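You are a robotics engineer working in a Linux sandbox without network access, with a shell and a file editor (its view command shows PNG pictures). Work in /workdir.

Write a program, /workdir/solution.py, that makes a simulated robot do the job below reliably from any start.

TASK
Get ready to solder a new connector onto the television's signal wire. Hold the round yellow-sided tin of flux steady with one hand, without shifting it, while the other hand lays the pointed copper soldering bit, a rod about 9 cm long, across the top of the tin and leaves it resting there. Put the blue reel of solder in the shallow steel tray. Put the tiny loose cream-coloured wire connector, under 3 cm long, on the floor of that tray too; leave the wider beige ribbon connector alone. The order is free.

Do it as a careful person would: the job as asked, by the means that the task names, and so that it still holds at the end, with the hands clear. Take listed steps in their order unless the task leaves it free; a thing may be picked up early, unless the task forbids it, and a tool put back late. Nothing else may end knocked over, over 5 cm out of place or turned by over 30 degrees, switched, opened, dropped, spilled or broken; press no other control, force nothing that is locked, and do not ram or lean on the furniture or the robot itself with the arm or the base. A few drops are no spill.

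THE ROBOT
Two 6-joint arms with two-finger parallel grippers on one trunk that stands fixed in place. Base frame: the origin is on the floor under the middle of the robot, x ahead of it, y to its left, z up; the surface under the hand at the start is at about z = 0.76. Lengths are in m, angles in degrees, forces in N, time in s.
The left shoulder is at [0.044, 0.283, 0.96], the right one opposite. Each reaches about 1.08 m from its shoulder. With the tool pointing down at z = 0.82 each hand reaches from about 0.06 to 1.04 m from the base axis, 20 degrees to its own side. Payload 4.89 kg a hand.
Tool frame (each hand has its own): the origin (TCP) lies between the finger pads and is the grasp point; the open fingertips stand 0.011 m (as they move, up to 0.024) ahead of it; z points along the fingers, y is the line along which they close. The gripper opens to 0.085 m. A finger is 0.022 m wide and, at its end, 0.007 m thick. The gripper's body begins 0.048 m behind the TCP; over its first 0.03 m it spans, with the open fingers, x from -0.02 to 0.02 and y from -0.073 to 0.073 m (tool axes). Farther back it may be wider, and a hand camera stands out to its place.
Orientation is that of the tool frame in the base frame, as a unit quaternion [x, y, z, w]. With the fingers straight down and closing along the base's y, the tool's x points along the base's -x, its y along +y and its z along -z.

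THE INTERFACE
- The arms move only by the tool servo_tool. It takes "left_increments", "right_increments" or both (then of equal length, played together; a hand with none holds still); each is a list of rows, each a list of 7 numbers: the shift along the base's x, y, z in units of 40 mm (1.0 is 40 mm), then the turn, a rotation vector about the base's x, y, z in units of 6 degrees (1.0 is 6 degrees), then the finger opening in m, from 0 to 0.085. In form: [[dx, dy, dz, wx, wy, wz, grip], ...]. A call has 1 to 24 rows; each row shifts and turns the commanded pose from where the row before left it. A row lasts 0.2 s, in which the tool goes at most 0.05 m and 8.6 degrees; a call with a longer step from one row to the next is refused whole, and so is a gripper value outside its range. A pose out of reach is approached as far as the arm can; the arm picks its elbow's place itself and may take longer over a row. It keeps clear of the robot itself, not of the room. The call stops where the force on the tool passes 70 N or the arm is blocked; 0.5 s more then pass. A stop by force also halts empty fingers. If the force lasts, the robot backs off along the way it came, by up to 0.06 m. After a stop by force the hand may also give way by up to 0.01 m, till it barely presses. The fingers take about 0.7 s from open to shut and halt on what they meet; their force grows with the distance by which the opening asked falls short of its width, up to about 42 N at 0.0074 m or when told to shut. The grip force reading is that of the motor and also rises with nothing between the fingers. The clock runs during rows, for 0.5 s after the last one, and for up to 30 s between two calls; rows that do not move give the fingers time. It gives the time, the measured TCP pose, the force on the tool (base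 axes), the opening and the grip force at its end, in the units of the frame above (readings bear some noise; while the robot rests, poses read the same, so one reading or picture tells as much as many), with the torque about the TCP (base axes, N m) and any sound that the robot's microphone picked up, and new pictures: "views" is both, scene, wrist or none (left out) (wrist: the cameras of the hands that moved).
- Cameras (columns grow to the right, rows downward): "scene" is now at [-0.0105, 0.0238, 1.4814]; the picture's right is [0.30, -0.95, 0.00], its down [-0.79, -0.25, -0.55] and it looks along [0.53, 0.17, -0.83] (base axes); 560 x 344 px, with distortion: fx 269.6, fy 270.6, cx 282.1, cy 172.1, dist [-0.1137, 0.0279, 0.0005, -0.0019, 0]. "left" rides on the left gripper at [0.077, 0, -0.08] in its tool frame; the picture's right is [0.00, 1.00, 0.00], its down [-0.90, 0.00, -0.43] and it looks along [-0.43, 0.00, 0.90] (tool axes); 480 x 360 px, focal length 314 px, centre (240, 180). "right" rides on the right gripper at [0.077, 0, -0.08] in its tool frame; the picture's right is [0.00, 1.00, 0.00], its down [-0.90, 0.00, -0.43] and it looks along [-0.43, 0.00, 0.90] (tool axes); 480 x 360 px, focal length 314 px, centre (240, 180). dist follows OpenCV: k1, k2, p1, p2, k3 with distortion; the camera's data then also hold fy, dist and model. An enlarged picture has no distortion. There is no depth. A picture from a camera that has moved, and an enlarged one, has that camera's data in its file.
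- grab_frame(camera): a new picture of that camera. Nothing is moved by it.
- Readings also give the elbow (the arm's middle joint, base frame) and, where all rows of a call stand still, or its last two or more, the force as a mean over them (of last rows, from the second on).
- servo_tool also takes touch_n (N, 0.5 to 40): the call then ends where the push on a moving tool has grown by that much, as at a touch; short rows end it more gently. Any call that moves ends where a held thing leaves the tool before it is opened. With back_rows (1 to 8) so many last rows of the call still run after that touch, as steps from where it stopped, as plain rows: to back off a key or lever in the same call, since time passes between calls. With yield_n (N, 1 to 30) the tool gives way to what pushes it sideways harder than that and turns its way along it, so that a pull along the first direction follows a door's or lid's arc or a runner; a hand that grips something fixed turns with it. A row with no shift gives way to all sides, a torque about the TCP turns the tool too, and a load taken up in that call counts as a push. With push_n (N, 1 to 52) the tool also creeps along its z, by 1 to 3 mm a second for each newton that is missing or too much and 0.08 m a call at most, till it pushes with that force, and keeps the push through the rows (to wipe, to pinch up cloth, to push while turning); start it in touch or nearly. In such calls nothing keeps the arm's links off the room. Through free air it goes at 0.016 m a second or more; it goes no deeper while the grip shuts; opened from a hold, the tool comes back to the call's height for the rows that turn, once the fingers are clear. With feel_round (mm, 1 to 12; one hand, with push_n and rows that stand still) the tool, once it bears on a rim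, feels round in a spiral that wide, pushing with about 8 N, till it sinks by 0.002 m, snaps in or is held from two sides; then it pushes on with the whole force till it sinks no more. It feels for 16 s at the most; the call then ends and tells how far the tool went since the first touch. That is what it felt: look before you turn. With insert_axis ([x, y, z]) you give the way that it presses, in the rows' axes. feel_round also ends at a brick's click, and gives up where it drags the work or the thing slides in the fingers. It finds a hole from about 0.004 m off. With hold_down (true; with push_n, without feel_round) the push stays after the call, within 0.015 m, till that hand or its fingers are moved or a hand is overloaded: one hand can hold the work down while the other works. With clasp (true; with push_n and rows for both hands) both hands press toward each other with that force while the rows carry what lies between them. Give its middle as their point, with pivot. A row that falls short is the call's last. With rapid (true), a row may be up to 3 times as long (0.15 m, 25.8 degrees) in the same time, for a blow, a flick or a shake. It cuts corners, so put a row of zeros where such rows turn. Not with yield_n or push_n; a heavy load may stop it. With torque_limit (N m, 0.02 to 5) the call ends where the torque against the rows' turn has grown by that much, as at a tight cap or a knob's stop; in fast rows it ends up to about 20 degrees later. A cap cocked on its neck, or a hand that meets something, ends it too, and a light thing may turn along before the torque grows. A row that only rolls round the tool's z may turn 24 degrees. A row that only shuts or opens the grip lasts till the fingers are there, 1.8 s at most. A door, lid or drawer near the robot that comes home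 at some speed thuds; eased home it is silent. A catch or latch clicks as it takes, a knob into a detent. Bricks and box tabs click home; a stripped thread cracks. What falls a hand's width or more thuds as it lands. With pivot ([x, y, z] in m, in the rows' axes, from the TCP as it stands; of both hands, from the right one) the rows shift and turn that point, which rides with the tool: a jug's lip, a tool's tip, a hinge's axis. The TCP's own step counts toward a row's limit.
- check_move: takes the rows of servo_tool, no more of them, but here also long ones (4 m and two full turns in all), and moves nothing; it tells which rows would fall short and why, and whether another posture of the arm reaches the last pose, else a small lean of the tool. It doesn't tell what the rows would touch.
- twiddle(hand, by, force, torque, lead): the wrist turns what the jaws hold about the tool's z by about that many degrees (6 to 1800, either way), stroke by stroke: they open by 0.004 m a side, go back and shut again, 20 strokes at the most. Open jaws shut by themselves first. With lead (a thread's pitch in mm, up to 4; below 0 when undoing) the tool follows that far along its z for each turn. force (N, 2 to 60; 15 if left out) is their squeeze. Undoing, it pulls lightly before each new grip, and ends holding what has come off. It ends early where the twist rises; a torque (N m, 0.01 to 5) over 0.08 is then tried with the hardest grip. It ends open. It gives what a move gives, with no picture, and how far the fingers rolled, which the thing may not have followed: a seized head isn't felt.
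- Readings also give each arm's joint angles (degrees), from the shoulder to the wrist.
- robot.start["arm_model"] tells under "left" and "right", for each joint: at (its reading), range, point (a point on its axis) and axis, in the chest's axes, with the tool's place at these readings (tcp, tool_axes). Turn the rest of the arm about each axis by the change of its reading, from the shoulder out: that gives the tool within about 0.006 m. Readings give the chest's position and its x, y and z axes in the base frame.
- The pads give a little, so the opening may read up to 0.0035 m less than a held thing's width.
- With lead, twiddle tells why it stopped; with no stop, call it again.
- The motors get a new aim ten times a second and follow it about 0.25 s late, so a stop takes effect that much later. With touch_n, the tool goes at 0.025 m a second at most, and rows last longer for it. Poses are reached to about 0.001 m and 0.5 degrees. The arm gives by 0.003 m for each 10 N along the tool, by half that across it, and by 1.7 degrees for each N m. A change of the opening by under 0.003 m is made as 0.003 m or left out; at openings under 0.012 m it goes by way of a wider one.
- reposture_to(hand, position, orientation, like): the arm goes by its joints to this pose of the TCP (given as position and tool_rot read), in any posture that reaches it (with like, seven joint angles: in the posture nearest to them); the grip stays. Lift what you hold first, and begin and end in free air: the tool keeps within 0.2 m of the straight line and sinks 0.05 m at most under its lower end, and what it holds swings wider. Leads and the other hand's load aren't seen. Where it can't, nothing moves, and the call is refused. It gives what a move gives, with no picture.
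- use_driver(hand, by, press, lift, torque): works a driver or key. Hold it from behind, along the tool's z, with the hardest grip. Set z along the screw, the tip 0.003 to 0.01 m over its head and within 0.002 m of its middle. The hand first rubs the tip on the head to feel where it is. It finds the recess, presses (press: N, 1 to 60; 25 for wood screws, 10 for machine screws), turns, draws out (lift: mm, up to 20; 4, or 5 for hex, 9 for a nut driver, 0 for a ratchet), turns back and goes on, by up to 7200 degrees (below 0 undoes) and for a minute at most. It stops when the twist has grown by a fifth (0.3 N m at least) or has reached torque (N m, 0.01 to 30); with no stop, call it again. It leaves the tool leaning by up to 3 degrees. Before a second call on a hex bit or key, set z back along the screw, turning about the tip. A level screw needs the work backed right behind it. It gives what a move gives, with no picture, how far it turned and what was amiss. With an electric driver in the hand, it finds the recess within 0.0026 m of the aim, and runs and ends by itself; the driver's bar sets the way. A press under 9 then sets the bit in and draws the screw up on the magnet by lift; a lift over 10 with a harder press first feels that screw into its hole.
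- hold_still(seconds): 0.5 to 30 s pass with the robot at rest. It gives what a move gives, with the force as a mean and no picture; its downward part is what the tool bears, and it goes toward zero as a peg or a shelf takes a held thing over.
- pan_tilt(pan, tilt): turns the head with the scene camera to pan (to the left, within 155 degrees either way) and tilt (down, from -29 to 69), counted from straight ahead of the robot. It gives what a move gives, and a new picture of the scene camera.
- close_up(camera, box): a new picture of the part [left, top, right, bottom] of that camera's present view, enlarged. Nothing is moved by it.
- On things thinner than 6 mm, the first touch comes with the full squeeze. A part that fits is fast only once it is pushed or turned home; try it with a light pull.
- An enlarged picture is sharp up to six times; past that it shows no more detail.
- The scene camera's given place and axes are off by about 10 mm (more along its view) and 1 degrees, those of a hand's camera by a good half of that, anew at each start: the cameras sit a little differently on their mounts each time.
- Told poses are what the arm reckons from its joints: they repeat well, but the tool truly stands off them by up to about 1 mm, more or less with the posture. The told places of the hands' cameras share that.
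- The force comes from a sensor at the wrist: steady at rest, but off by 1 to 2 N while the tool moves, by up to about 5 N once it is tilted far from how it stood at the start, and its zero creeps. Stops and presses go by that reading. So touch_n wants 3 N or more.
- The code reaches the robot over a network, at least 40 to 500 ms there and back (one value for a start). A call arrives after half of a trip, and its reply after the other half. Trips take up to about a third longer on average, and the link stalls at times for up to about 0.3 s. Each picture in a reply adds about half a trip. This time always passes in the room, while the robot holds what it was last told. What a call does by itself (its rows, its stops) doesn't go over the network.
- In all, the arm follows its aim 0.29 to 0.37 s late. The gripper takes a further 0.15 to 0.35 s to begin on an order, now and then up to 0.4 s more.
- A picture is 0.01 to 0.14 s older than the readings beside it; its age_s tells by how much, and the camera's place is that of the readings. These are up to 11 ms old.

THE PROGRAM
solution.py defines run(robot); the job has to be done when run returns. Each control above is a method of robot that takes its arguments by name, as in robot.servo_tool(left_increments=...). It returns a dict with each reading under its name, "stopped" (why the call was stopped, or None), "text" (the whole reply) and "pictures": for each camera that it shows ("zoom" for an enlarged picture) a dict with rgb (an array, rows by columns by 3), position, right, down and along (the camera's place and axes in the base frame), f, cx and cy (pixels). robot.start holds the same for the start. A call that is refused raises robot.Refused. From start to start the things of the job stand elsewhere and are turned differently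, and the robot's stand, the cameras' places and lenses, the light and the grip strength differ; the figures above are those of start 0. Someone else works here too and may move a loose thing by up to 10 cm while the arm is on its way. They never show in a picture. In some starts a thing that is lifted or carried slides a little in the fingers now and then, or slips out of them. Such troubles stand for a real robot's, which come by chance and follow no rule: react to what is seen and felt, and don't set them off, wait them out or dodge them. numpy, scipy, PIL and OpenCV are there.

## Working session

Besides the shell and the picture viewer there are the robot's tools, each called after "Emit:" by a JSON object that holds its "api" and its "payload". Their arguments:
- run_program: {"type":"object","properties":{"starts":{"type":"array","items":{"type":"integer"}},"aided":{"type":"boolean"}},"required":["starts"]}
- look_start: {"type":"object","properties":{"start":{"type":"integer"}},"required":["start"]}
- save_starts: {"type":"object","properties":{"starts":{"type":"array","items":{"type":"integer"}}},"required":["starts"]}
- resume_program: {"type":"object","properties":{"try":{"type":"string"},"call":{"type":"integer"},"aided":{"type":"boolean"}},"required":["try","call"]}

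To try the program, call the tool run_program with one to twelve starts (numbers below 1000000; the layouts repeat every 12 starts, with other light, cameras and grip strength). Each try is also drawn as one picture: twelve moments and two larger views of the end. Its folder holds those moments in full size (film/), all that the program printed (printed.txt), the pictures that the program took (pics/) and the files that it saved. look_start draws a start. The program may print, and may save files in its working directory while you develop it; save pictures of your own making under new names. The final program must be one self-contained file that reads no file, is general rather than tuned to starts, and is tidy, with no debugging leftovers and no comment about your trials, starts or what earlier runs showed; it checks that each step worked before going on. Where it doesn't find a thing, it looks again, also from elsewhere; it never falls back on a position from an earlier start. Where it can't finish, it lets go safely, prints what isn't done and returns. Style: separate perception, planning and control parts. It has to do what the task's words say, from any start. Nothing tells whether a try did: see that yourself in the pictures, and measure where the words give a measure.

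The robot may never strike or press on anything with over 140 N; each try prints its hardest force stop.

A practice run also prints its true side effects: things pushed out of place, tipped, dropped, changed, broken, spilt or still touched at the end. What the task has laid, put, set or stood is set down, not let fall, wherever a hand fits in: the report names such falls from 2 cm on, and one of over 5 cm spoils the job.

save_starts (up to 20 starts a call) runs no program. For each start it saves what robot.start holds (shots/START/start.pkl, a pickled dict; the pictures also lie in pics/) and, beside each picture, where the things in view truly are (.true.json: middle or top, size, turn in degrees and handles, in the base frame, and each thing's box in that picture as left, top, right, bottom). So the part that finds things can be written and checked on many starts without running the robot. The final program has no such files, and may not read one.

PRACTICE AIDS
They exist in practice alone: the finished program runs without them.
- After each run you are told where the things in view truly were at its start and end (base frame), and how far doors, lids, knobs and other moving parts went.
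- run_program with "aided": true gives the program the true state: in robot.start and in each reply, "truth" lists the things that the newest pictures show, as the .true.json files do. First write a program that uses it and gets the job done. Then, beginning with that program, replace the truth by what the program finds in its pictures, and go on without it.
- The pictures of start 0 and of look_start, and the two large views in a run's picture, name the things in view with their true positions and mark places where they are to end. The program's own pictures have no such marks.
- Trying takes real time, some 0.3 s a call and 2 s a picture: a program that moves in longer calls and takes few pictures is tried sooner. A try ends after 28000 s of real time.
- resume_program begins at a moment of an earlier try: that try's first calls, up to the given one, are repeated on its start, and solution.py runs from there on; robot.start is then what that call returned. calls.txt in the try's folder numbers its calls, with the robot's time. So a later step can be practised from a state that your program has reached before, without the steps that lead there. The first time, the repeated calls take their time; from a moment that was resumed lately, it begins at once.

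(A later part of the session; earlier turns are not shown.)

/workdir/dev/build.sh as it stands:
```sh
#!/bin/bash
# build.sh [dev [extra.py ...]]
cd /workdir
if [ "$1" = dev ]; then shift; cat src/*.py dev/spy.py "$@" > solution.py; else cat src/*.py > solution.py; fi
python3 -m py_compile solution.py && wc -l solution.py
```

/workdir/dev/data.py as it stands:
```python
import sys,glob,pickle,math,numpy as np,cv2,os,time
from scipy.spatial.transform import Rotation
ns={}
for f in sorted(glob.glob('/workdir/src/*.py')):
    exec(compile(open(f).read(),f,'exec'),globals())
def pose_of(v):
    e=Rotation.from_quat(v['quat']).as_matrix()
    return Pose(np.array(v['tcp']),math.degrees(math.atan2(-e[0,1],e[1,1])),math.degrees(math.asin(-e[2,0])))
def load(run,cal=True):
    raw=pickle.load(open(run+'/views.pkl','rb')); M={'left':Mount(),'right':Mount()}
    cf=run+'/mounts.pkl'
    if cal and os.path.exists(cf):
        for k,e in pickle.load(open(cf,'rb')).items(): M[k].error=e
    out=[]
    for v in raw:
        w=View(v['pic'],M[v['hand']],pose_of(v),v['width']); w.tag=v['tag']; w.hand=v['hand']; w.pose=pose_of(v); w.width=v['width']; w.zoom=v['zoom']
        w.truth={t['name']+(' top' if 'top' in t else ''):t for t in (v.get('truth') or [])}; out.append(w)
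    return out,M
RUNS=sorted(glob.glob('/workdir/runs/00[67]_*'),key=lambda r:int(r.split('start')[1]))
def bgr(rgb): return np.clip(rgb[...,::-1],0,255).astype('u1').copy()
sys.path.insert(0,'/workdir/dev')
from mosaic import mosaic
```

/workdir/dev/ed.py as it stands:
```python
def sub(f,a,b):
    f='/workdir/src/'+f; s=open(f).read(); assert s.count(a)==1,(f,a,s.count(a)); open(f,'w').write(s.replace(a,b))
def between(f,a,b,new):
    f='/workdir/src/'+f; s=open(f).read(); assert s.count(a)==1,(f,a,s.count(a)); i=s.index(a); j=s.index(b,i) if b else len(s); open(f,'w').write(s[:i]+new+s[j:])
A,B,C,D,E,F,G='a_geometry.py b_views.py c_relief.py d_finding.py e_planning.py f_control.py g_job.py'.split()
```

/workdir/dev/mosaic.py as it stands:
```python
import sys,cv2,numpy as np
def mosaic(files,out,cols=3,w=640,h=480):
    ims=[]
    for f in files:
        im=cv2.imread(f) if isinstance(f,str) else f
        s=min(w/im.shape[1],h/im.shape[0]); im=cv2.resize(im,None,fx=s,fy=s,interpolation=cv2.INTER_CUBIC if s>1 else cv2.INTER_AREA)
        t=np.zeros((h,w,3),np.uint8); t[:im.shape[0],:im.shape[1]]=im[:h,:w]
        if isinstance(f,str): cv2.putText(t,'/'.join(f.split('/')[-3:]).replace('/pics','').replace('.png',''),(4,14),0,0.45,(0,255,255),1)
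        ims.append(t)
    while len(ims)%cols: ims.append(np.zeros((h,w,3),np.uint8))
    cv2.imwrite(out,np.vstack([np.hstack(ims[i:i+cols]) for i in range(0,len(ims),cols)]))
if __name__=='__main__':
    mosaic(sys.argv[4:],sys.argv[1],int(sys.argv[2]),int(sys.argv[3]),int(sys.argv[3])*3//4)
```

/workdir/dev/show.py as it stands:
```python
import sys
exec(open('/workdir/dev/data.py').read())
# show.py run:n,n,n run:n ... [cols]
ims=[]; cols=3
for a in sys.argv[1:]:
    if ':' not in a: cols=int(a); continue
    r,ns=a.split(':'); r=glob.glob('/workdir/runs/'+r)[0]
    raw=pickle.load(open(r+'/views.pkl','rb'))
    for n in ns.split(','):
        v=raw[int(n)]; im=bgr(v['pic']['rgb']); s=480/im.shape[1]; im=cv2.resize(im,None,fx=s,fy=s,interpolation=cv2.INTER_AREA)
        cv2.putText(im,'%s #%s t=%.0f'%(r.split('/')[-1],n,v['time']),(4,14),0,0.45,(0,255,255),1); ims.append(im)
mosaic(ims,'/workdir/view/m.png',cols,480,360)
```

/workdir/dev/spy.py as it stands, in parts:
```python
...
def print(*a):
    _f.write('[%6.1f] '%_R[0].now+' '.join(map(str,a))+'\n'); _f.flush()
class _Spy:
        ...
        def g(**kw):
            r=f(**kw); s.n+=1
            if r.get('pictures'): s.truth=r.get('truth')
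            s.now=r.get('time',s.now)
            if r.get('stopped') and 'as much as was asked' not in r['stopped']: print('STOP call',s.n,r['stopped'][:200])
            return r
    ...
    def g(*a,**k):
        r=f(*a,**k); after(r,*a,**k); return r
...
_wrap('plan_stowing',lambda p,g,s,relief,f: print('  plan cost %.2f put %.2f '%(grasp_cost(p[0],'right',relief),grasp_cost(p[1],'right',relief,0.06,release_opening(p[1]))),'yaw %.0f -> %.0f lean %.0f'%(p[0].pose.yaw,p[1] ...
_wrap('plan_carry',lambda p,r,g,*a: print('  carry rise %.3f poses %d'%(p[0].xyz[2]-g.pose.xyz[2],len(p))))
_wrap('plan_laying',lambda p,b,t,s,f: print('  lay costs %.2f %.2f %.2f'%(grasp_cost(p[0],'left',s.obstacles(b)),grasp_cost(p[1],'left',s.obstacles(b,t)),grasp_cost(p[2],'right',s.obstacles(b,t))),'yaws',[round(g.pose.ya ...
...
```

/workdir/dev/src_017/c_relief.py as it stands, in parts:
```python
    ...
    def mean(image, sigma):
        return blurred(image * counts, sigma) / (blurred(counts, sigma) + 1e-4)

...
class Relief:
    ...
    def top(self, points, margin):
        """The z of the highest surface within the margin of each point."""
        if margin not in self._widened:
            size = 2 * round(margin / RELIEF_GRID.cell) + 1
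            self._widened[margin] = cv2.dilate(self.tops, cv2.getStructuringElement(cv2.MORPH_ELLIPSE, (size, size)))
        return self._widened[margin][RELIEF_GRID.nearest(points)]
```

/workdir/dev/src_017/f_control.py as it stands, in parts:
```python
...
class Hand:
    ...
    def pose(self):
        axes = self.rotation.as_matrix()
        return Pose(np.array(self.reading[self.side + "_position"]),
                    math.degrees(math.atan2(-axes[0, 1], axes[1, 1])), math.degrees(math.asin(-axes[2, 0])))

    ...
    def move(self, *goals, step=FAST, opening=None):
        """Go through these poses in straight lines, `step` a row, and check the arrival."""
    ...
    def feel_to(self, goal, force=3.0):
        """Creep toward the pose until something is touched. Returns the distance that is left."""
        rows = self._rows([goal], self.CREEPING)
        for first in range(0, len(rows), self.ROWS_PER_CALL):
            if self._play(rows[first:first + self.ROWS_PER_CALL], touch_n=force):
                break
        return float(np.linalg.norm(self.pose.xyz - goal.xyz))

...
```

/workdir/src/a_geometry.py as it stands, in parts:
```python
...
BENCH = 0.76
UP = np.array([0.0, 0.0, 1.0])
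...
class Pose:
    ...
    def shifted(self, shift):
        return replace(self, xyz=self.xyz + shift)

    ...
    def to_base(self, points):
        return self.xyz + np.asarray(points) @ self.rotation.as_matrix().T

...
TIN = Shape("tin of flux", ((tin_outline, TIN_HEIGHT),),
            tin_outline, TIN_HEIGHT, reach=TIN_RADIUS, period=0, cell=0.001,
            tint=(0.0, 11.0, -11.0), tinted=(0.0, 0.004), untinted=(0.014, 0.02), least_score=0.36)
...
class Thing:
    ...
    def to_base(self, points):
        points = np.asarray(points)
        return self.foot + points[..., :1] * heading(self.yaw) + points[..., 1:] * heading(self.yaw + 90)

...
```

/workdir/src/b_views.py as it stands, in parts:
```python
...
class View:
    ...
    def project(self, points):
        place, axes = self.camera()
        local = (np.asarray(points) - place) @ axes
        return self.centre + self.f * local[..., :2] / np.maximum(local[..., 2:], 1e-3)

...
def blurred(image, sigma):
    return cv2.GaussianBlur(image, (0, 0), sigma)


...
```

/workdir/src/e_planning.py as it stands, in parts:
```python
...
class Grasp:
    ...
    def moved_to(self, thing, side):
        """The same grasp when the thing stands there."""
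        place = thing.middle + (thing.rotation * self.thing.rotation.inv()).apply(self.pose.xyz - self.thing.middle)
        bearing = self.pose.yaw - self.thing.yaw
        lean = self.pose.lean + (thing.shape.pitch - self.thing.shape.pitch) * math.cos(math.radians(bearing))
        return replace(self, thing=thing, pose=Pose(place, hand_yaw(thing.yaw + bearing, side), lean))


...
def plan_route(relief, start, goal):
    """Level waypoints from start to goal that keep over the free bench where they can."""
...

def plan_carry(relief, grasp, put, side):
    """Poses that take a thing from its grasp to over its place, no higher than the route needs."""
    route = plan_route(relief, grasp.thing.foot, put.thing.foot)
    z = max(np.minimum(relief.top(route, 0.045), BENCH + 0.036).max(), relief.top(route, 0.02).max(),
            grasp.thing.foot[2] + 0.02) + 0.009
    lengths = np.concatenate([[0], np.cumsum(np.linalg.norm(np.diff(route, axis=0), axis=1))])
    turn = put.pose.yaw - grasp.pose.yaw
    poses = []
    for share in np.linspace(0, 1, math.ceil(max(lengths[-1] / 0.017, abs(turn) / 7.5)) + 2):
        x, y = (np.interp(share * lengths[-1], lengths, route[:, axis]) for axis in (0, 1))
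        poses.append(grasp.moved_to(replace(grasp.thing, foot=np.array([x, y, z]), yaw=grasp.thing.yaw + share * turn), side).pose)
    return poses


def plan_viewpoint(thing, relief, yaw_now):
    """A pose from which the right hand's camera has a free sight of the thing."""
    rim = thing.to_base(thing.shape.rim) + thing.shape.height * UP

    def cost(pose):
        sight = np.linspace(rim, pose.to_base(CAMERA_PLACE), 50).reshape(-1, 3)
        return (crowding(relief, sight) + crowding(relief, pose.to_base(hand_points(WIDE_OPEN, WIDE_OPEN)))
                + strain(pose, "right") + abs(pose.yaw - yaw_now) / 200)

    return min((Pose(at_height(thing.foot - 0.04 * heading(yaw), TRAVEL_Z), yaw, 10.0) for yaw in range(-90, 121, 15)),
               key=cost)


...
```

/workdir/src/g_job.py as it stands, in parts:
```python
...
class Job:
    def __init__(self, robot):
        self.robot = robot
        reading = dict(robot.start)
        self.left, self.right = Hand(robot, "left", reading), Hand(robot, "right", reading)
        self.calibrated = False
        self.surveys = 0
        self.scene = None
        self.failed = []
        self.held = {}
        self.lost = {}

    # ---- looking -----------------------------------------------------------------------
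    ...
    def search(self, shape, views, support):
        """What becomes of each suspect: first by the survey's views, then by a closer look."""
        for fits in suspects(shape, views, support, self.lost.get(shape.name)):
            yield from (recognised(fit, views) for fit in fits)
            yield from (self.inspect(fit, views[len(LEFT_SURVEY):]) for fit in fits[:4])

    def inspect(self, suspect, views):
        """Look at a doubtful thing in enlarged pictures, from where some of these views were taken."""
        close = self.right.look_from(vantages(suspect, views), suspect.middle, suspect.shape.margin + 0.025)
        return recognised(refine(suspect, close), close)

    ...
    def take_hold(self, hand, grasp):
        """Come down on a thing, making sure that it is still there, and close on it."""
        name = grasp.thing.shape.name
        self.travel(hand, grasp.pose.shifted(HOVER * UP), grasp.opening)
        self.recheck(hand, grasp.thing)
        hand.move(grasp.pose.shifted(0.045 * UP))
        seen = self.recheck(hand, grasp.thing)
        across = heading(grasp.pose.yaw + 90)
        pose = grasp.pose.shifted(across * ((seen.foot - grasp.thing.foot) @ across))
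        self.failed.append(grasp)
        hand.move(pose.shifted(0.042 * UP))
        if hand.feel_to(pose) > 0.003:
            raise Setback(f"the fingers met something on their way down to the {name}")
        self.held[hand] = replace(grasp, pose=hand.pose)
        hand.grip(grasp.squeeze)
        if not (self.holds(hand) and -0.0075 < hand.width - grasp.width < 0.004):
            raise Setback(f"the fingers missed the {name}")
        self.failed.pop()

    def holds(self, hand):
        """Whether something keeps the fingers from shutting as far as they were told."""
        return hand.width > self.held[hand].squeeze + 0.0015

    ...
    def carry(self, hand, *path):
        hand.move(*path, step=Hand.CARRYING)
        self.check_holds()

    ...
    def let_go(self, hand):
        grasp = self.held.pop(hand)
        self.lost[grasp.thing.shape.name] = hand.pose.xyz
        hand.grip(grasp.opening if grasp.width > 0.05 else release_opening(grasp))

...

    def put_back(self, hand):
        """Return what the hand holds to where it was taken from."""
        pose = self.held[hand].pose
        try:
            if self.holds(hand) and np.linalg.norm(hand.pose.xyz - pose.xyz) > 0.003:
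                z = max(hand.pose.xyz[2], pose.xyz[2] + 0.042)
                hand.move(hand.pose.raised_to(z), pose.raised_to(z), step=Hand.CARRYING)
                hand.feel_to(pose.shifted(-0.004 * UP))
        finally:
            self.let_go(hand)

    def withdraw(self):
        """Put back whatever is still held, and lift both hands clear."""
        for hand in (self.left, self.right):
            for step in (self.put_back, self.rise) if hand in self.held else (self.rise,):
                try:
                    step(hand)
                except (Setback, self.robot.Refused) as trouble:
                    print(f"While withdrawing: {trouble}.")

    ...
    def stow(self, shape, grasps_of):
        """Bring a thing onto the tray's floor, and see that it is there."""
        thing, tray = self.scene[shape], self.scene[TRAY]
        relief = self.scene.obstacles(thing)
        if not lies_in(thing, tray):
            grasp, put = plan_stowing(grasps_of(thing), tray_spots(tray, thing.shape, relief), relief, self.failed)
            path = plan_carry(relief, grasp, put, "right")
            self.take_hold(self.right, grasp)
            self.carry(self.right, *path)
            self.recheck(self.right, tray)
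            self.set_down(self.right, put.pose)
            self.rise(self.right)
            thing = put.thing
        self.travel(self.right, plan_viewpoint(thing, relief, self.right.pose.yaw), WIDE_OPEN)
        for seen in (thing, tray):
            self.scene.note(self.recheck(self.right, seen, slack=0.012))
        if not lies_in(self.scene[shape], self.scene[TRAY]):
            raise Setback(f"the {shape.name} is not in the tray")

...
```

View /workdir/runs/019_start36/film.png

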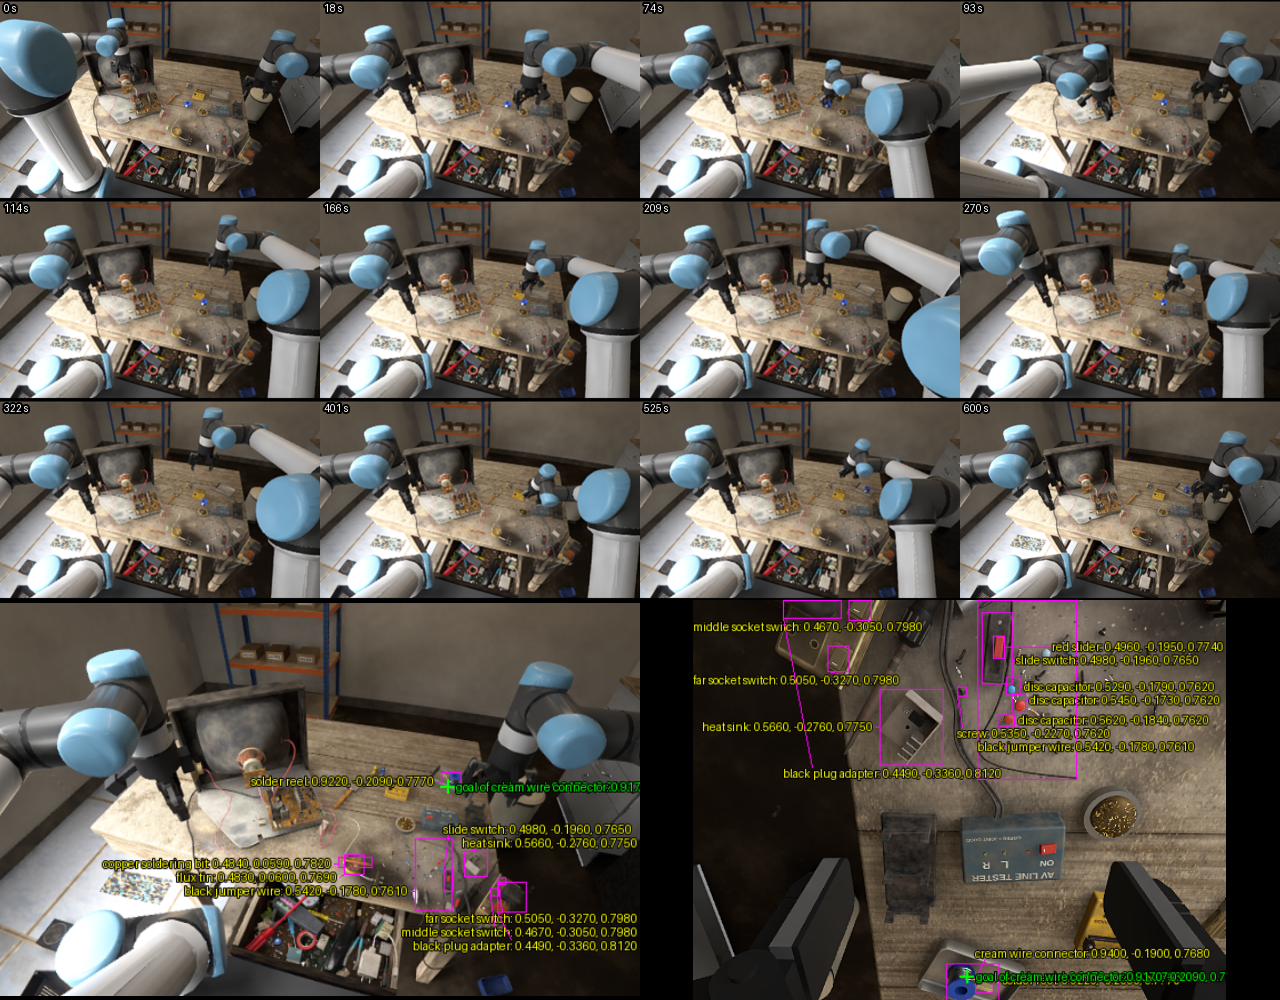

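```bash
cd /workdir && python3 dev/show.py 019_start36:32,33,67,95,96,97 019_start34:26,27,28 3; sed -n '78,92p' runs/019_start36/calls.txt | cut -c1-260; grep -l 'tray is not' runs/*/log.txt
```

```text
78 165.8 s close_up
79 167.1 s servo_tool
80 167.3 s close_up
81 168.3 s servo_tool
82 171.3 s servo_tool
83 172.8 s servo_tool
84 176.4 s servo_tool
85 176.5 s close_up
86 178.4 s servo_tool
87 181.3 s servo_tool
88 183.0 s servo_tool
89 184.3 s servo_tool
90 185.9 s servo_tool
91 186.8 s servo_tool
92 189.2 s servo_tool
runs/014_start15/log.txt
runs/019_start36/log.txt
```

View /workdir/view/m.png

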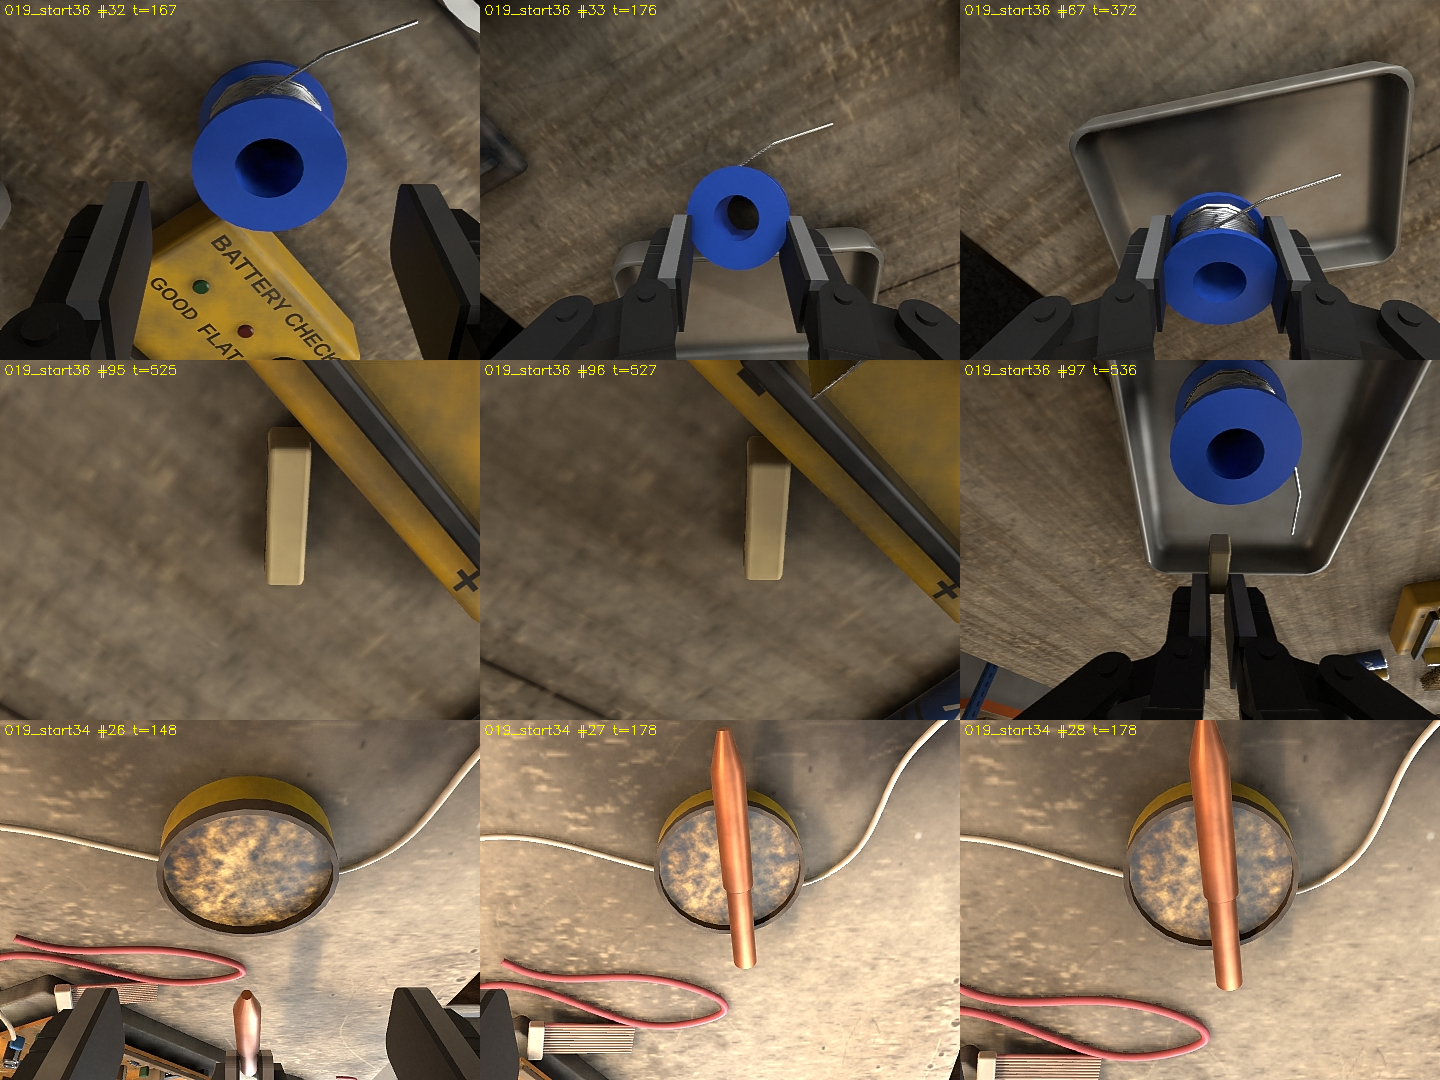

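```bash
cd /workdir && grep -e Setback -e 'recheck tray' -e 'suspect tray' -e carry -e 'found tray' runs/014_start15/log.txt | cut -c1-150; n=$(grep -B1 'tray is not' runs/014_start15/log.txt | head -1 | sed 's/.*recheck tray \([0-9]*\).*/\1/'); echo $n; ls runs/014_start15 runs/019_start34 runs/019_start34/film; python3 - <<'E'
import pickle,glob,re,cv2,sys,numpy as np
sys.path.insert(0,'dev')
from mosaic import mosaic
ims=[]
for d in sorted(glob.glob('runs/01[3-9]_*')):
    L=open(d+'/log.txt').read().splitlines(); raw=None
    for i,l in enumerate(L):
        m=re.search(r'recheck tray (\d+)',l)
        if m and 'grip' in L[i-1] :
            raw=raw or pickle.load(open(d+'/views.pkl','rb')); v=raw[int(m[1])]
            if v['width']>0.03:
                im=cv2.resize(v['pic']['rgb'][...,::-1].copy(),(200,150),interpolation=cv2.INTER_AREA); cv2.putText(im,d[5:]+' %.1f'%(v['width']*1000),(2,12),0,0.4,(0,255,255),1); ims.append(im)
print(len(ims)); mosaic(ims,'view/m.png',8,200,150)
E
```

```text
[  30.7]   suspect tray [ 0.8569 -0.1718  0.76  ] 85 0.61 12
[  30.7]   carry z 0.801 length 0.26
[  74.8]   recheck tray 14 [-1.8 10.8  0. ] 2.7 0.07
[  74.8] Setback: the tray is not where it should be.
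[ 118.1]   suspect tray [ 0.8974 -0.1958  0.76  ] 84 0.6 12
[ 118.1]   carry z 0.801 length 0.31
[ 159.3] Setback: the held thing slipped out of the fingers.
[ 196.0]   suspect tray [ 0.8973 -0.1956  0.76  ] 85 0.57 12
[ 196.0]   carry z 0.805 length 0.30
[ 236.4] Setback: the held thing slipped out of the fingers.
[ 273.8]   suspect tray [ 0.8974 -0.1955  0.76  ] 85 0.62 12
[ 273.8]   carry z 0.801 length 0.29
[ 318.3]   recheck tray 57 [ 2.7 -0.5  0. ] 0.0 0.55
[ 327.2]   recheck tray 59 [1.2 0.2 0. ] 0.0 0.6
[ 327.2]   carry z 0.799 length 0.63
[ 350.6]   recheck tray 62 [ 3.6 -0.7  0. ] 0.0 0.73
[ 359.7]   recheck tray 64 [ 3.6 -0.7  0. ] 0.0 0.74
14
runs/014_start15:
calls.txt
film
film.png
log.txt
mounts.pkl
pics
printed.txt
solution.py
views.pkl

runs/019_start34:
calls.txt
film
film.png
log.txt
mounts.pkl
pics
printed.txt
solution.py
views.pkl

runs/019_start34/film:
00_0s.png
01_12s.png
02_25s.png
03_37s.png
04_77s.png
05_91s.png
06_100s.png
07_114s.png
08_130s.png
09_148s.png
10_168s.png
11_182s.png
38
```

View /workdir/view/m.png

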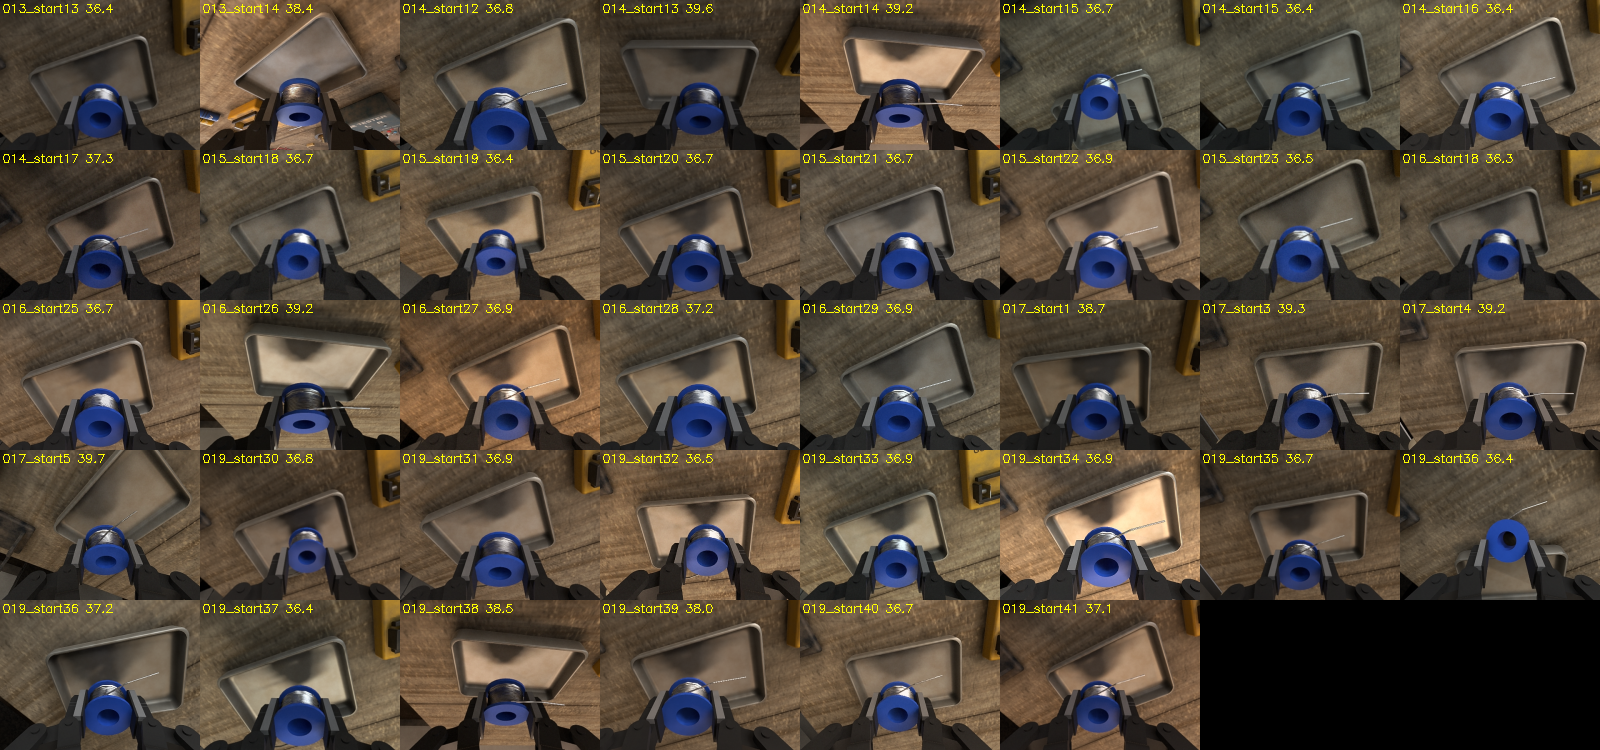

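```bash
cd /workdir && cat > /tmp/t.py <<'E'
exec(open('/workdir/dev/data.py').read())
from scipy.optimize import minimize
import re
a=np.linspace(0,2*np.pi,60,endpoint=False)
def circles(p):
    R=Rotation.from_euler('y',p[2]).as_matrix(); c=np.array([p[0],0,p[1]])/1000
    ring=lambda r,z:c+np.stack([r*np.cos(a),r*np.sin(a),z+0*a],1)@R.T
    return ring(.02,0),ring(.0088,0),ring(.02,.026)
ims=[]
for r,n in (('019_start36',33),('019_start36',67),('014_start15',14),('019_start30',15),('019_start32',15),('019_start31',15)):
    V,M=load('/workdir/runs/'+r); v=V[n]
    L=np.log(v.rgb+10); b=L[...,2]-L[...,0]; g=blurred(L[...,2],1.0); bb=blurred(np.clip(b,0.2,0.9),1.0)
    e=np.hypot(*np.gradient(g))*(cv2.dilate((b>0.6).astype('u1'),np.ones((5,5)))>0)+np.hypot(*np.gradient(bb)); e=blurred(np.minimum(e,0.08),1.5)
    def cost(p):
        t,h,_=circles(p); px=v.project(v.pose.to_base(np.vstack([t,h])+[0,p[3]/1000,0]))
        return -ndimage.map_coordinates(e,px.T[::-1],order=1).mean()
    st=sorted(((cost(p),p) for p in itertools.product(range(-10,15,2),range(-6,28,2),np.arange(-.8,.5,.1),(0,))),key=lambda x:x[0])[:10]
    p=min((minimize(cost,np.array(s[1],float),method='Nelder-Mead',options=dict(initial_simplex=np.array(s[1])+np.vstack([np.zeros(4),np.diag([1,1,.05,1])]))) for s in st),key=lambda r:r.fun).x
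    low=v.pose.to_base(circles(p)[2])[:,2].min()
    print(r,n,'x %.1f z %.1f tilt %.0f'%(p[0],p[1],np.degrees(p[2])),'tcp z %.4f lowest %.4f  below tcp %.1f'%(v.pose.xyz[2],low,(v.pose.xyz[2]-low)*1000))
    im=bgr(v.rgb)
    for c in circles(p):
        for q in v.project(v.pose.to_base(c+[0,p[3]/1000,0])): cv2.circle(im,tuple(int(round(x)) for x in q),1,(0,255,255),-1)
    ims.append(im)
mosaic(ims,'/workdir/view/m.png',3,480,360)
E
python3 /tmp/t.py
```

```text
019_start36 33 x 9.3 z 22.2 tilt -31 tcp z 0.8128 lowest 0.7580  below tcp 54.8
019_start36 67 x -1.8 z -1.6 tilt -1 tcp z 0.8123 lowest 0.7876  below tcp 24.7
014_start15 14 x -0.5 z 19.8 tilt -1 tcp z 0.8260 lowest 0.7798  below tcp 46.2
019_start30 15 x -1.9 z 20.7 tilt -1 tcp z 0.8242 lowest 0.7770  below tcp 47.2
019_start32 15 x -2.3 z 5.4 tilt -2 tcp z 0.8286 lowest 0.7966  below tcp 32.0
019_start31 15 x -4.9 z 3.6 tilt 11 tcp z 0.8302 lowest 0.8015  below tcp 28.7
```

View /workdir/view/m.png

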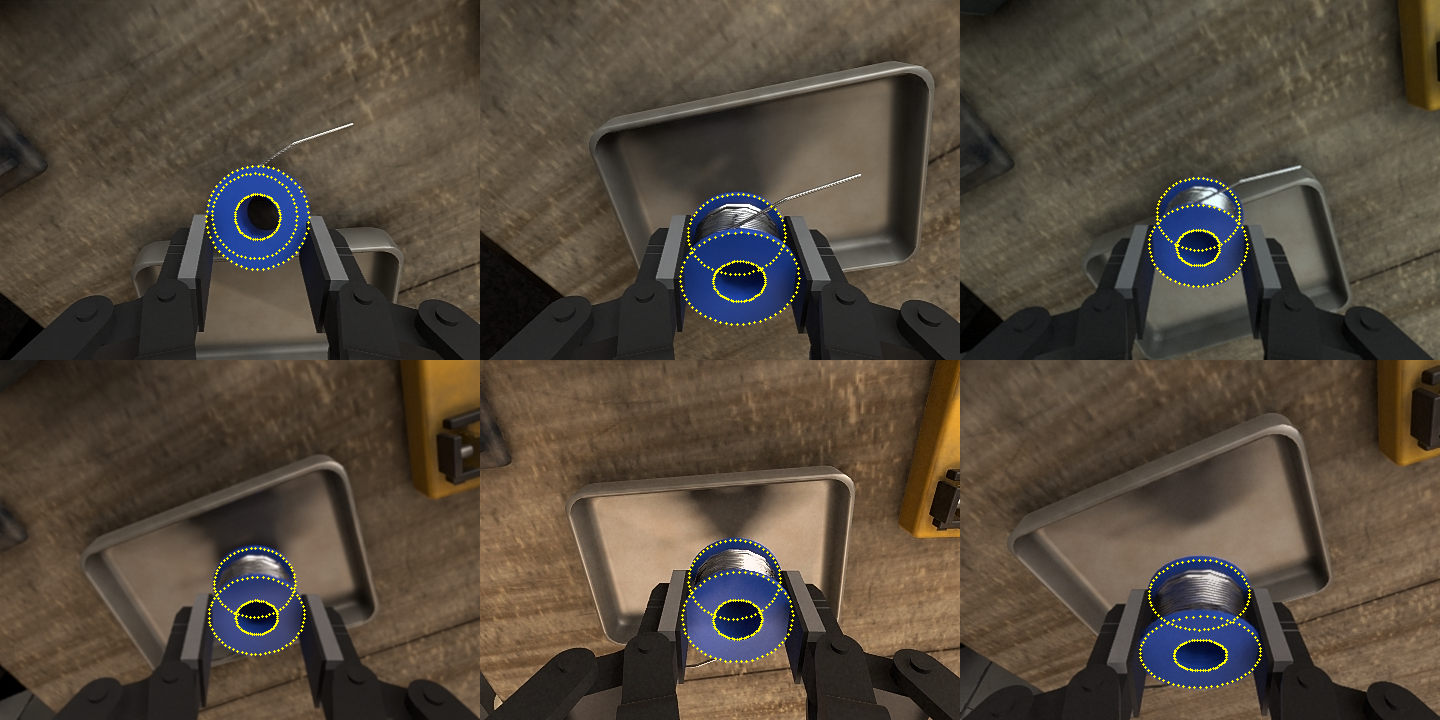

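```bash
cd /workdir && cat > /tmp/e.py <<'E'
exec(open('/workdir/dev/ed.py').read())
between(E,"def plan_carry(","def plan_viewpoint(",'''def plan_carry(relief, grasp, put):
    """Poses of the right hand that take a thing from its grasp to over its place. They keep it low,
    yet clear of everything even if it slides down to the fingertips."""
    thing, turn = grasp.thing, put.pose.yaw - grasp.pose.yaw
    route = plan_route(relief, thing.foot, put.thing.foot)
    lengths = np.concatenate([[0], np.cumsum(np.linalg.norm(np.diff(route, axis=0), axis=1))])
    shares = np.linspace(0, 1, math.ceil(max(lengths[-1] / 0.017, abs(turn) / 7.5)) + 2)
    feet = np.column_stack([np.interp(shares * lengths[-1], lengths, column) for column in route.T])
    sag = thing.shape.reach
    beneath, beside = relief.top(feet, thing.shape.reach + 0.008), np.minimum(relief.top(feet, 0.045), BENCH + 0.036)
    least = np.maximum(np.maximum(beneath + sag, beside), thing.foot[2] + sag) + 0.009
    feet[:, 2] = ndimage.uniform_filter1d(ndimage.maximum_filter1d(least, 5), 3)
    return [grasp.moved_to(replace(thing, foot=foot, yaw=thing.yaw + share * turn), "right").pose
            for share, foot in zip(shares, feet)]


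''')
sub(G,'plan_carry(relief, grasp, put, "right")','plan_carry(relief, grasp, put)')
sub(G,'''        self.held = {}
''','''        self.held = {}
        self.trails = {}
''')
sub(G,'''        self.held[hand] = replace(grasp, pose=hand.pose)
''','''        self.held[hand], self.trails[hand] = grasp, [hand.pose]
''')
sub(G,'''        hand.move(*path, step=Hand.CARRYING)
''','''        self.trails[hand] += path
        hand.move(*path, step=Hand.CARRYING)
''')
between(G,"    def put_back(","    def withdraw(",'''    def put_back(self, hand):
        """Return what the hand holds to where it was taken from, by the way that it came."""
        trail = self.trails[hand]
        reached = np.argmin([np.linalg.norm(pose.xyz - hand.pose.xyz) for pose in trail])
        try:
            if self.holds(hand) and reached:
                hand.move(*trail[reached:0:-1], step=Hand.CARRYING)
                hand.feel_to(trail[0].shifted(-0.004 * UP))
        finally:
            self.let_go(hand)

''')
s=open('/workdir/dev/spy.py').read()
s=s.replace("print('  carry rise %.3f poses %d'%(p[0].xyz[2]-g.pose.xyz[2],len(p)))","print('  carry rise',' '.join('%.0f'%((q.xyz[2]-g.pose.xyz[2])*1000) for q in p))")
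open('/workdir/dev/spy.py','w').write(s)
E
python3 /tmp/e.py; cat > dev/trace_bit.py <<'E'
Job.stow_reel=lambda s: None
Job.stow_connector=lambda s: None
_ON=[False]; _p0=Hand._play; _JB=[None]
_th0=Job.take_hold
def _th(job,hand,grasp):
    _JB[0]=job
    if grasp.thing.shape is TIN: _ON[0]=True
    _th0(job,hand,grasp)
Job.take_hold=_th
def _play(hand,rows,**o):
    r=_p0(hand,rows,**o)
    if _ON[0]:
        import inspect
        T={}
        for cam in ('right','left'):
            for t in hand.robot.grab_frame(camera=cam).get('truth') or []: T[t['name']]=t
            if 'flux tin' in T and 'copper soldering bit' in T: break
        f=lambda t:'%s y%s t%s %s'%(t.get('centre'),t.get('yaw'),t.get('tilt'),t.get('foot_top_z')) if t else '-'
        print('T',hand.side[0],inspect.stack(0)[1].function,r,'F',hand.reading[hand.side+'_wrist_force'],'z %.4f'%hand.pose.xyz[2],'tin',f(T.get('flux tin')),'bit',f(T.get('copper soldering bit')))
        if hand.pose.xyz[2]>0.95: _ON[0]=False
    return r
Hand._play=_play
E
dev/build.sh dev dev/trace_bit.py
```

```text
1370 solution.py
```

Emit:
{"api": "run_program", "payload": {"starts": [34,22,37], "aided": true}}

```text
start 34: the program ran to its end; ended at 122 s after 71 calls; force stops 0; side effects: none; picture: runs/020_start34/film.png
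truly, at the start (base frame, m): flux tin middle [0.522, 0.129, 0.769], turned -22.0 degrees; copper soldering bit middle [0.46, 0.218, 0.765], turned -90.0 degrees; solder reel middle [0.664, 0.062, 0.773], turned -166.0 degrees; parts tray top [0.86, -0.12, 0.763], turned -95.0 degrees; cream wire connector middle [0.595, 0.089, 0.763], turned -6.0 degrees; anode lead middle [0.683, 0.37, 0.897]; neck board harness middle [0.566, 0.392, 0.874]; yoke harness middle [0.652, 0.417, 0.867]; middle socket switch middle [0.467, -0.255, 0.798], turned to -10.0 degrees (shut -10.0, open 10.0); black plug adapter middle [0.449, -0.286, 0.812], turned -30.0 degrees; far socket switch middle [0.505, -0.277, 0.798], turned to -10.0 degrees (shut -10.0, open 10.0); opened television middle [0.644, 0.458, 0.926], turned -57.0 degrees; red slider middle [0.496, -0.145, 0.774], slid to -0.0 (shut 0.0, open 0.012); near socket switch middle [0.431, -0.234, 0.798], turned to -10.0 degrees (shut -10.0, open 10.0); orange iron plug middle [0.416, -0.26, 0.808], turned -30.0 degrees; heat sink middle [0.566, -0.226, 0.775], turned -40.0 degrees
truly, at the end (base frame, m): flux tin middle [0.521, 0.128, 0.769], turned -23.0 degrees; copper soldering bit middle [0.519, 0.128, 0.782], turned -89.0 degrees; solder reel middle [0.664, 0.062, 0.773], turned -166.0 degrees; parts tray top [0.86, -0.12, 0.763], turned -95.0 degrees; cream wire connector middle [0.595, 0.089, 0.763], turned -6.0 degrees; far socket switch middle [0.505, -0.277, 0.798], turned to -10.0 degrees (shut -10.0, open 10.0); black plug adapter middle [0.449, -0.286, 0.812], turned -30.0 degrees; middle socket switch middle [0.467, -0.255, 0.798], turned to -10.0 degrees (shut -10.0, open 10.0); heat sink middle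 [0.566, -0.226, 0.775], turned -40.0 degrees; orange iron plug middle [0.416, -0.26, 0.808], turned -30.0 degrees; near socket switch middle [0.431, -0.234, 0.798], turned to -10.0 degrees (shut -10.0, open 10.0); soldering iron middle [0.5, -0.229, 0.773], turned -33.0 degrees; red slider middle [0.496, -0.145, 0.774], slid to -0.0 (shut 0.0, open 0.012); screw middle [0.504, -0.177, 0.762], turned 150.0 degrees; extension board middle [0.457, -0.272, 0.778], turned -30.0 degrees; disc capacitor middle [0.562, -0.134, 0.762], turned -70.0 degrees
truly, parts that move: middle socket switch turns from -10 (shut) to 10 (open) degrees: -10 at the start, -10 to -10 on the way, -10 at the end; far socket switch turns from -10 (shut) to 10 (open) degrees: -10 at the start, -10 to -10 on the way, -10 at the end; red slider slides from 0 (shut) to 12 (open) mm: -0 at the start, -0 to -0 on the way, -0 at the end; near socket switch turns from -10 (shut) to 10 (open) degrees: -10 at the start, -10 to -10 on the way, -10 at the end; tester switch turns from -10 (shut) to 10 (open) degrees: -10 at the start, -10 to -10 on the way, -10 at the end; black test button slides from 0 (shut) to 1 (open) mm: -0 at the start, -0 to -0 on the way, -0 at the end; sprung battery contact slides from 0 (shut) to 4 (open) mm: -0 at the start, -0 to -0 on the way, -0 at the end; bench drawer slides from 0 (shut) to 330 (open) mm: 216 at the start, 216 to 216 on the way, 216 at the end

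start 22: the program ran to its end; ended at 470 s after 232 calls; force stops 0; side effects: none; picture: runs/020_start22/film.png
truly, at the start (base frame, m): flux tin middle [0.522, 0.129, 0.769], turned -22.0 degrees; copper soldering bit middle [0.46, 0.218, 0.765], turned -90.0 degrees; solder reel middle [0.664, 0.062, 0.773], turned -166.0 degrees; parts tray top [0.86, -0.12, 0.763], turned -95.0 degrees; cream wire connector middle [0.595, 0.089, 0.763], turned -6.0 degrees; anode lead middle [0.683, 0.37, 0.897]; neck board harness middle [0.566, 0.392, 0.874]; yoke harness middle [0.652, 0.417, 0.867]; opened television middle [0.644, 0.458, 0.926], turned -57.0 degrees; TV main board middle [0.647, 0.344, 0.807], turned -57.0 degrees; red speaker wire middle [0.544, 0.537, 0.781]; heat sink middle [0.566, -0.226, 0.775], turned -40.0 degrees; tester switch middle [0.687, -0.085, 0.795], turned to -10.0 degrees (shut -10.0, open 10.0); far socket switch middle [0.505, -0.277, 0.798], turned to -10.0 degrees (shut -10.0, open 10.0); AV line tester middle [0.7, -0.12, 0.777], turned -86.0 degrees; middle socket switch middle [0.467, -0.255, 0.798], turned to -10.0 degrees (shut -10.0, open 10.0)
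truly, at the end (base frame, m): flux tin middle [0.522, 0.129, 0.769], turned -22.0 degrees; copper soldering bit middle [0.518, 0.223, 0.765], turned -111.0 degrees; solder reel middle [0.664, 0.062, 0.773], turned -166.0 degrees; parts tray top [0.86, -0.12, 0.763], turned -95.0 degrees; cream wire connector middle [0.595, 0.089, 0.763], turned -6.0 degrees; ribbon connector middle [0.591, 0.229, 0.769], turned -13.0 degrees; pink high-voltage wire middle [0.597, 0.21, 0.766]; neck board harness middle [0.566, 0.393, 0.873]; white signal wire middle [0.562, 0.139, 0.765]; TV main board middle [0.647, 0.344, 0.807], turned -58.0 degrees; anode lead middle [0.683, 0.37, 0.897]; silver remote middle [0.434, 0.263, 0.661], turned -120.0 degrees; wire joiner middle [0.414, 0.3, 0.658], turned -70.0 degrees; far socket switch middle [0.505, -0.277, 0.798], turned to -10.0 degrees (shut -10.0, open 10.0); black plug adapter middle [0.449, -0.286, 0.812], turned -30.0 degrees; AA battery middle [0.372, 0.272, 0.674], turned -113.0 degrees
truly, parts that move: tester switch turns from -10 (shut) to 10 (open) degrees: -10 at the start, -10 to -10 on the way, -10 at the end; far socket switch turns from -10 (shut) to 10 (open) degrees: -10 at the start, -10 to -10 on the way, -10 at the end; middle socket switch turns from -10 (shut) to 10 (open) degrees: -10 at the start, -10 to -10 on the way, -10 at the end; near socket switch turns from -10 (shut) to 10 (open) degrees: -10 at the start, -10 to -10 on the way, -10 at the end; red slider slides from 0 (shut) to 12 (open) mm: -0 at the start, -0 to -0 on the way, -0 at the end; black test button slides from 0 (shut) to 1 (open) mm: -0 at the start, -0 to -0 on the way, -0 at the end; sprung battery contact slides from 0 (shut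) to 4 (open) mm: -0 at the start, -0 to -0 on the way, -0 at the end; bench drawer slides from 0 (shut) to 330 (open) mm: 216 at the start, 216 to 216 on the way, 216 at the end

start 37: the program ran to its end; ended at 111 s after 71 calls; force stops 0; side effects: none; picture: runs/020_start37/film.png
truly, at the start (base frame, m): flux tin middle [0.487, 0.11, 0.769], turned -144.0 degrees; copper soldering bit middle [0.46, 0.218, 0.765], turned -90.0 degrees; solder reel middle [0.704, 0.063, 0.773], turned -100.0 degrees; parts tray top [0.86, -0.12, 0.763], turned -95.0 degrees; cream wire connector middle [0.416, 0.116, 0.763], turned 44.0 degrees; neck board harness middle [0.566, 0.392, 0.874]; red slider middle [0.496, -0.145, 0.774], slid to -0.0 (shut 0.0, open 0.012); middle socket switch middle [0.467, -0.255, 0.798], turned to -10.0 degrees (shut -10.0, open 10.0); slide switch middle [0.498, -0.146, 0.765], turned -4.0 degrees; screw middle [0.535, -0.177, 0.762], turned -140.0 degrees; far socket switch middle [0.505, -0.277, 0.798], turned to -10.0 degrees (shut -10.0, open 10.0); disc capacitor middle [0.529, -0.129, 0.762], turned 157.0 degrees; disc capacitor middle [0.562, -0.134, 0.762], turned -70.0 degrees; disc capacitor middle [0.545, -0.123, 0.762], turned -150.0 degrees; black jumper wire middle [0.542, -0.128, 0.761]; black plug adapter middle [0.449, -0.286, 0.812], turned -30.0 degrees
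truly, at the end (base frame, m): flux tin middle [0.489, 0.11, 0.769], turned -144.0 degrees; copper soldering bit middle [0.49, 0.109, 0.782], turned -92.0 degrees; solder reel middle [0.704, 0.063, 0.773], turned -100.0 degrees; parts tray top [0.86, -0.12, 0.763], turned -95.0 degrees; cream wire connector middle [0.416, 0.116, 0.763], turned 44.0 degrees; far socket switch middle [0.505, -0.277, 0.798], turned to -10.0 degrees (shut -10.0, open 10.0); black plug adapter middle [0.449, -0.286, 0.812], turned -30.0 degrees; middle socket switch middle [0.467, -0.255, 0.798], turned to -10.0 degrees (shut -10.0, open 10.0); heat sink middle [0.566, -0.226, 0.775], turned -40.0 degrees; orange iron plug middle [0.416, -0.26, 0.808], turned -30.0 degrees; near socket switch middle [0.431, -0.234, 0.798], turned to -10.0 degrees (shut -10.0, open 10.0); screw middle [0.535, -0.177, 0.762], turned -140.0 degrees; soldering iron middle [0.5, -0.229, 0.773], turned -33.0 degrees; red slider middle [0.496, -0.145, 0.774], slid to -0.0 (shut 0.0, open 0.012); screw middle [0.504, -0.177, 0.762], turned 150.0 degrees; extension board middle [0.457, -0.272, 0.778], turned -30.0 degrees
truly, parts that move: red slider slides from 0 (shut) to 12 (open) mm: -0 at the start, -0 to -0 on the way, -0 at the end; middle socket switch turns from -10 (shut) to 10 (open) degrees: -10 at the start, -10 to -10 on the way, -10 at the end; far socket switch turns from -10 (shut) to 10 (open) degrees: -10 at the start, -10 to -10 on the way, -10 at the end; near socket switch turns from -10 (shut) to 10 (open) degrees: -10 at the start, -10 to -10 on the way, -10 at the end; tester switch turns from -10 (shut) to 10 (open) degrees: -10 at the start, -10 to -10 on the way, -10 at the end; black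 test button slides from 0 (shut) to 1 (open) mm: -0 at the start, -0 to -0 on the way, -0 at the end; sprung battery contact slides from 0 (shut) to 4 (open) mm: -0 at the start, -0 to -0 on the way, -0 at the end; bench drawer slides from 0 (shut) to 330 (open) mm: 216 at the start, 216 to 216 on the way, 216 at the end
```

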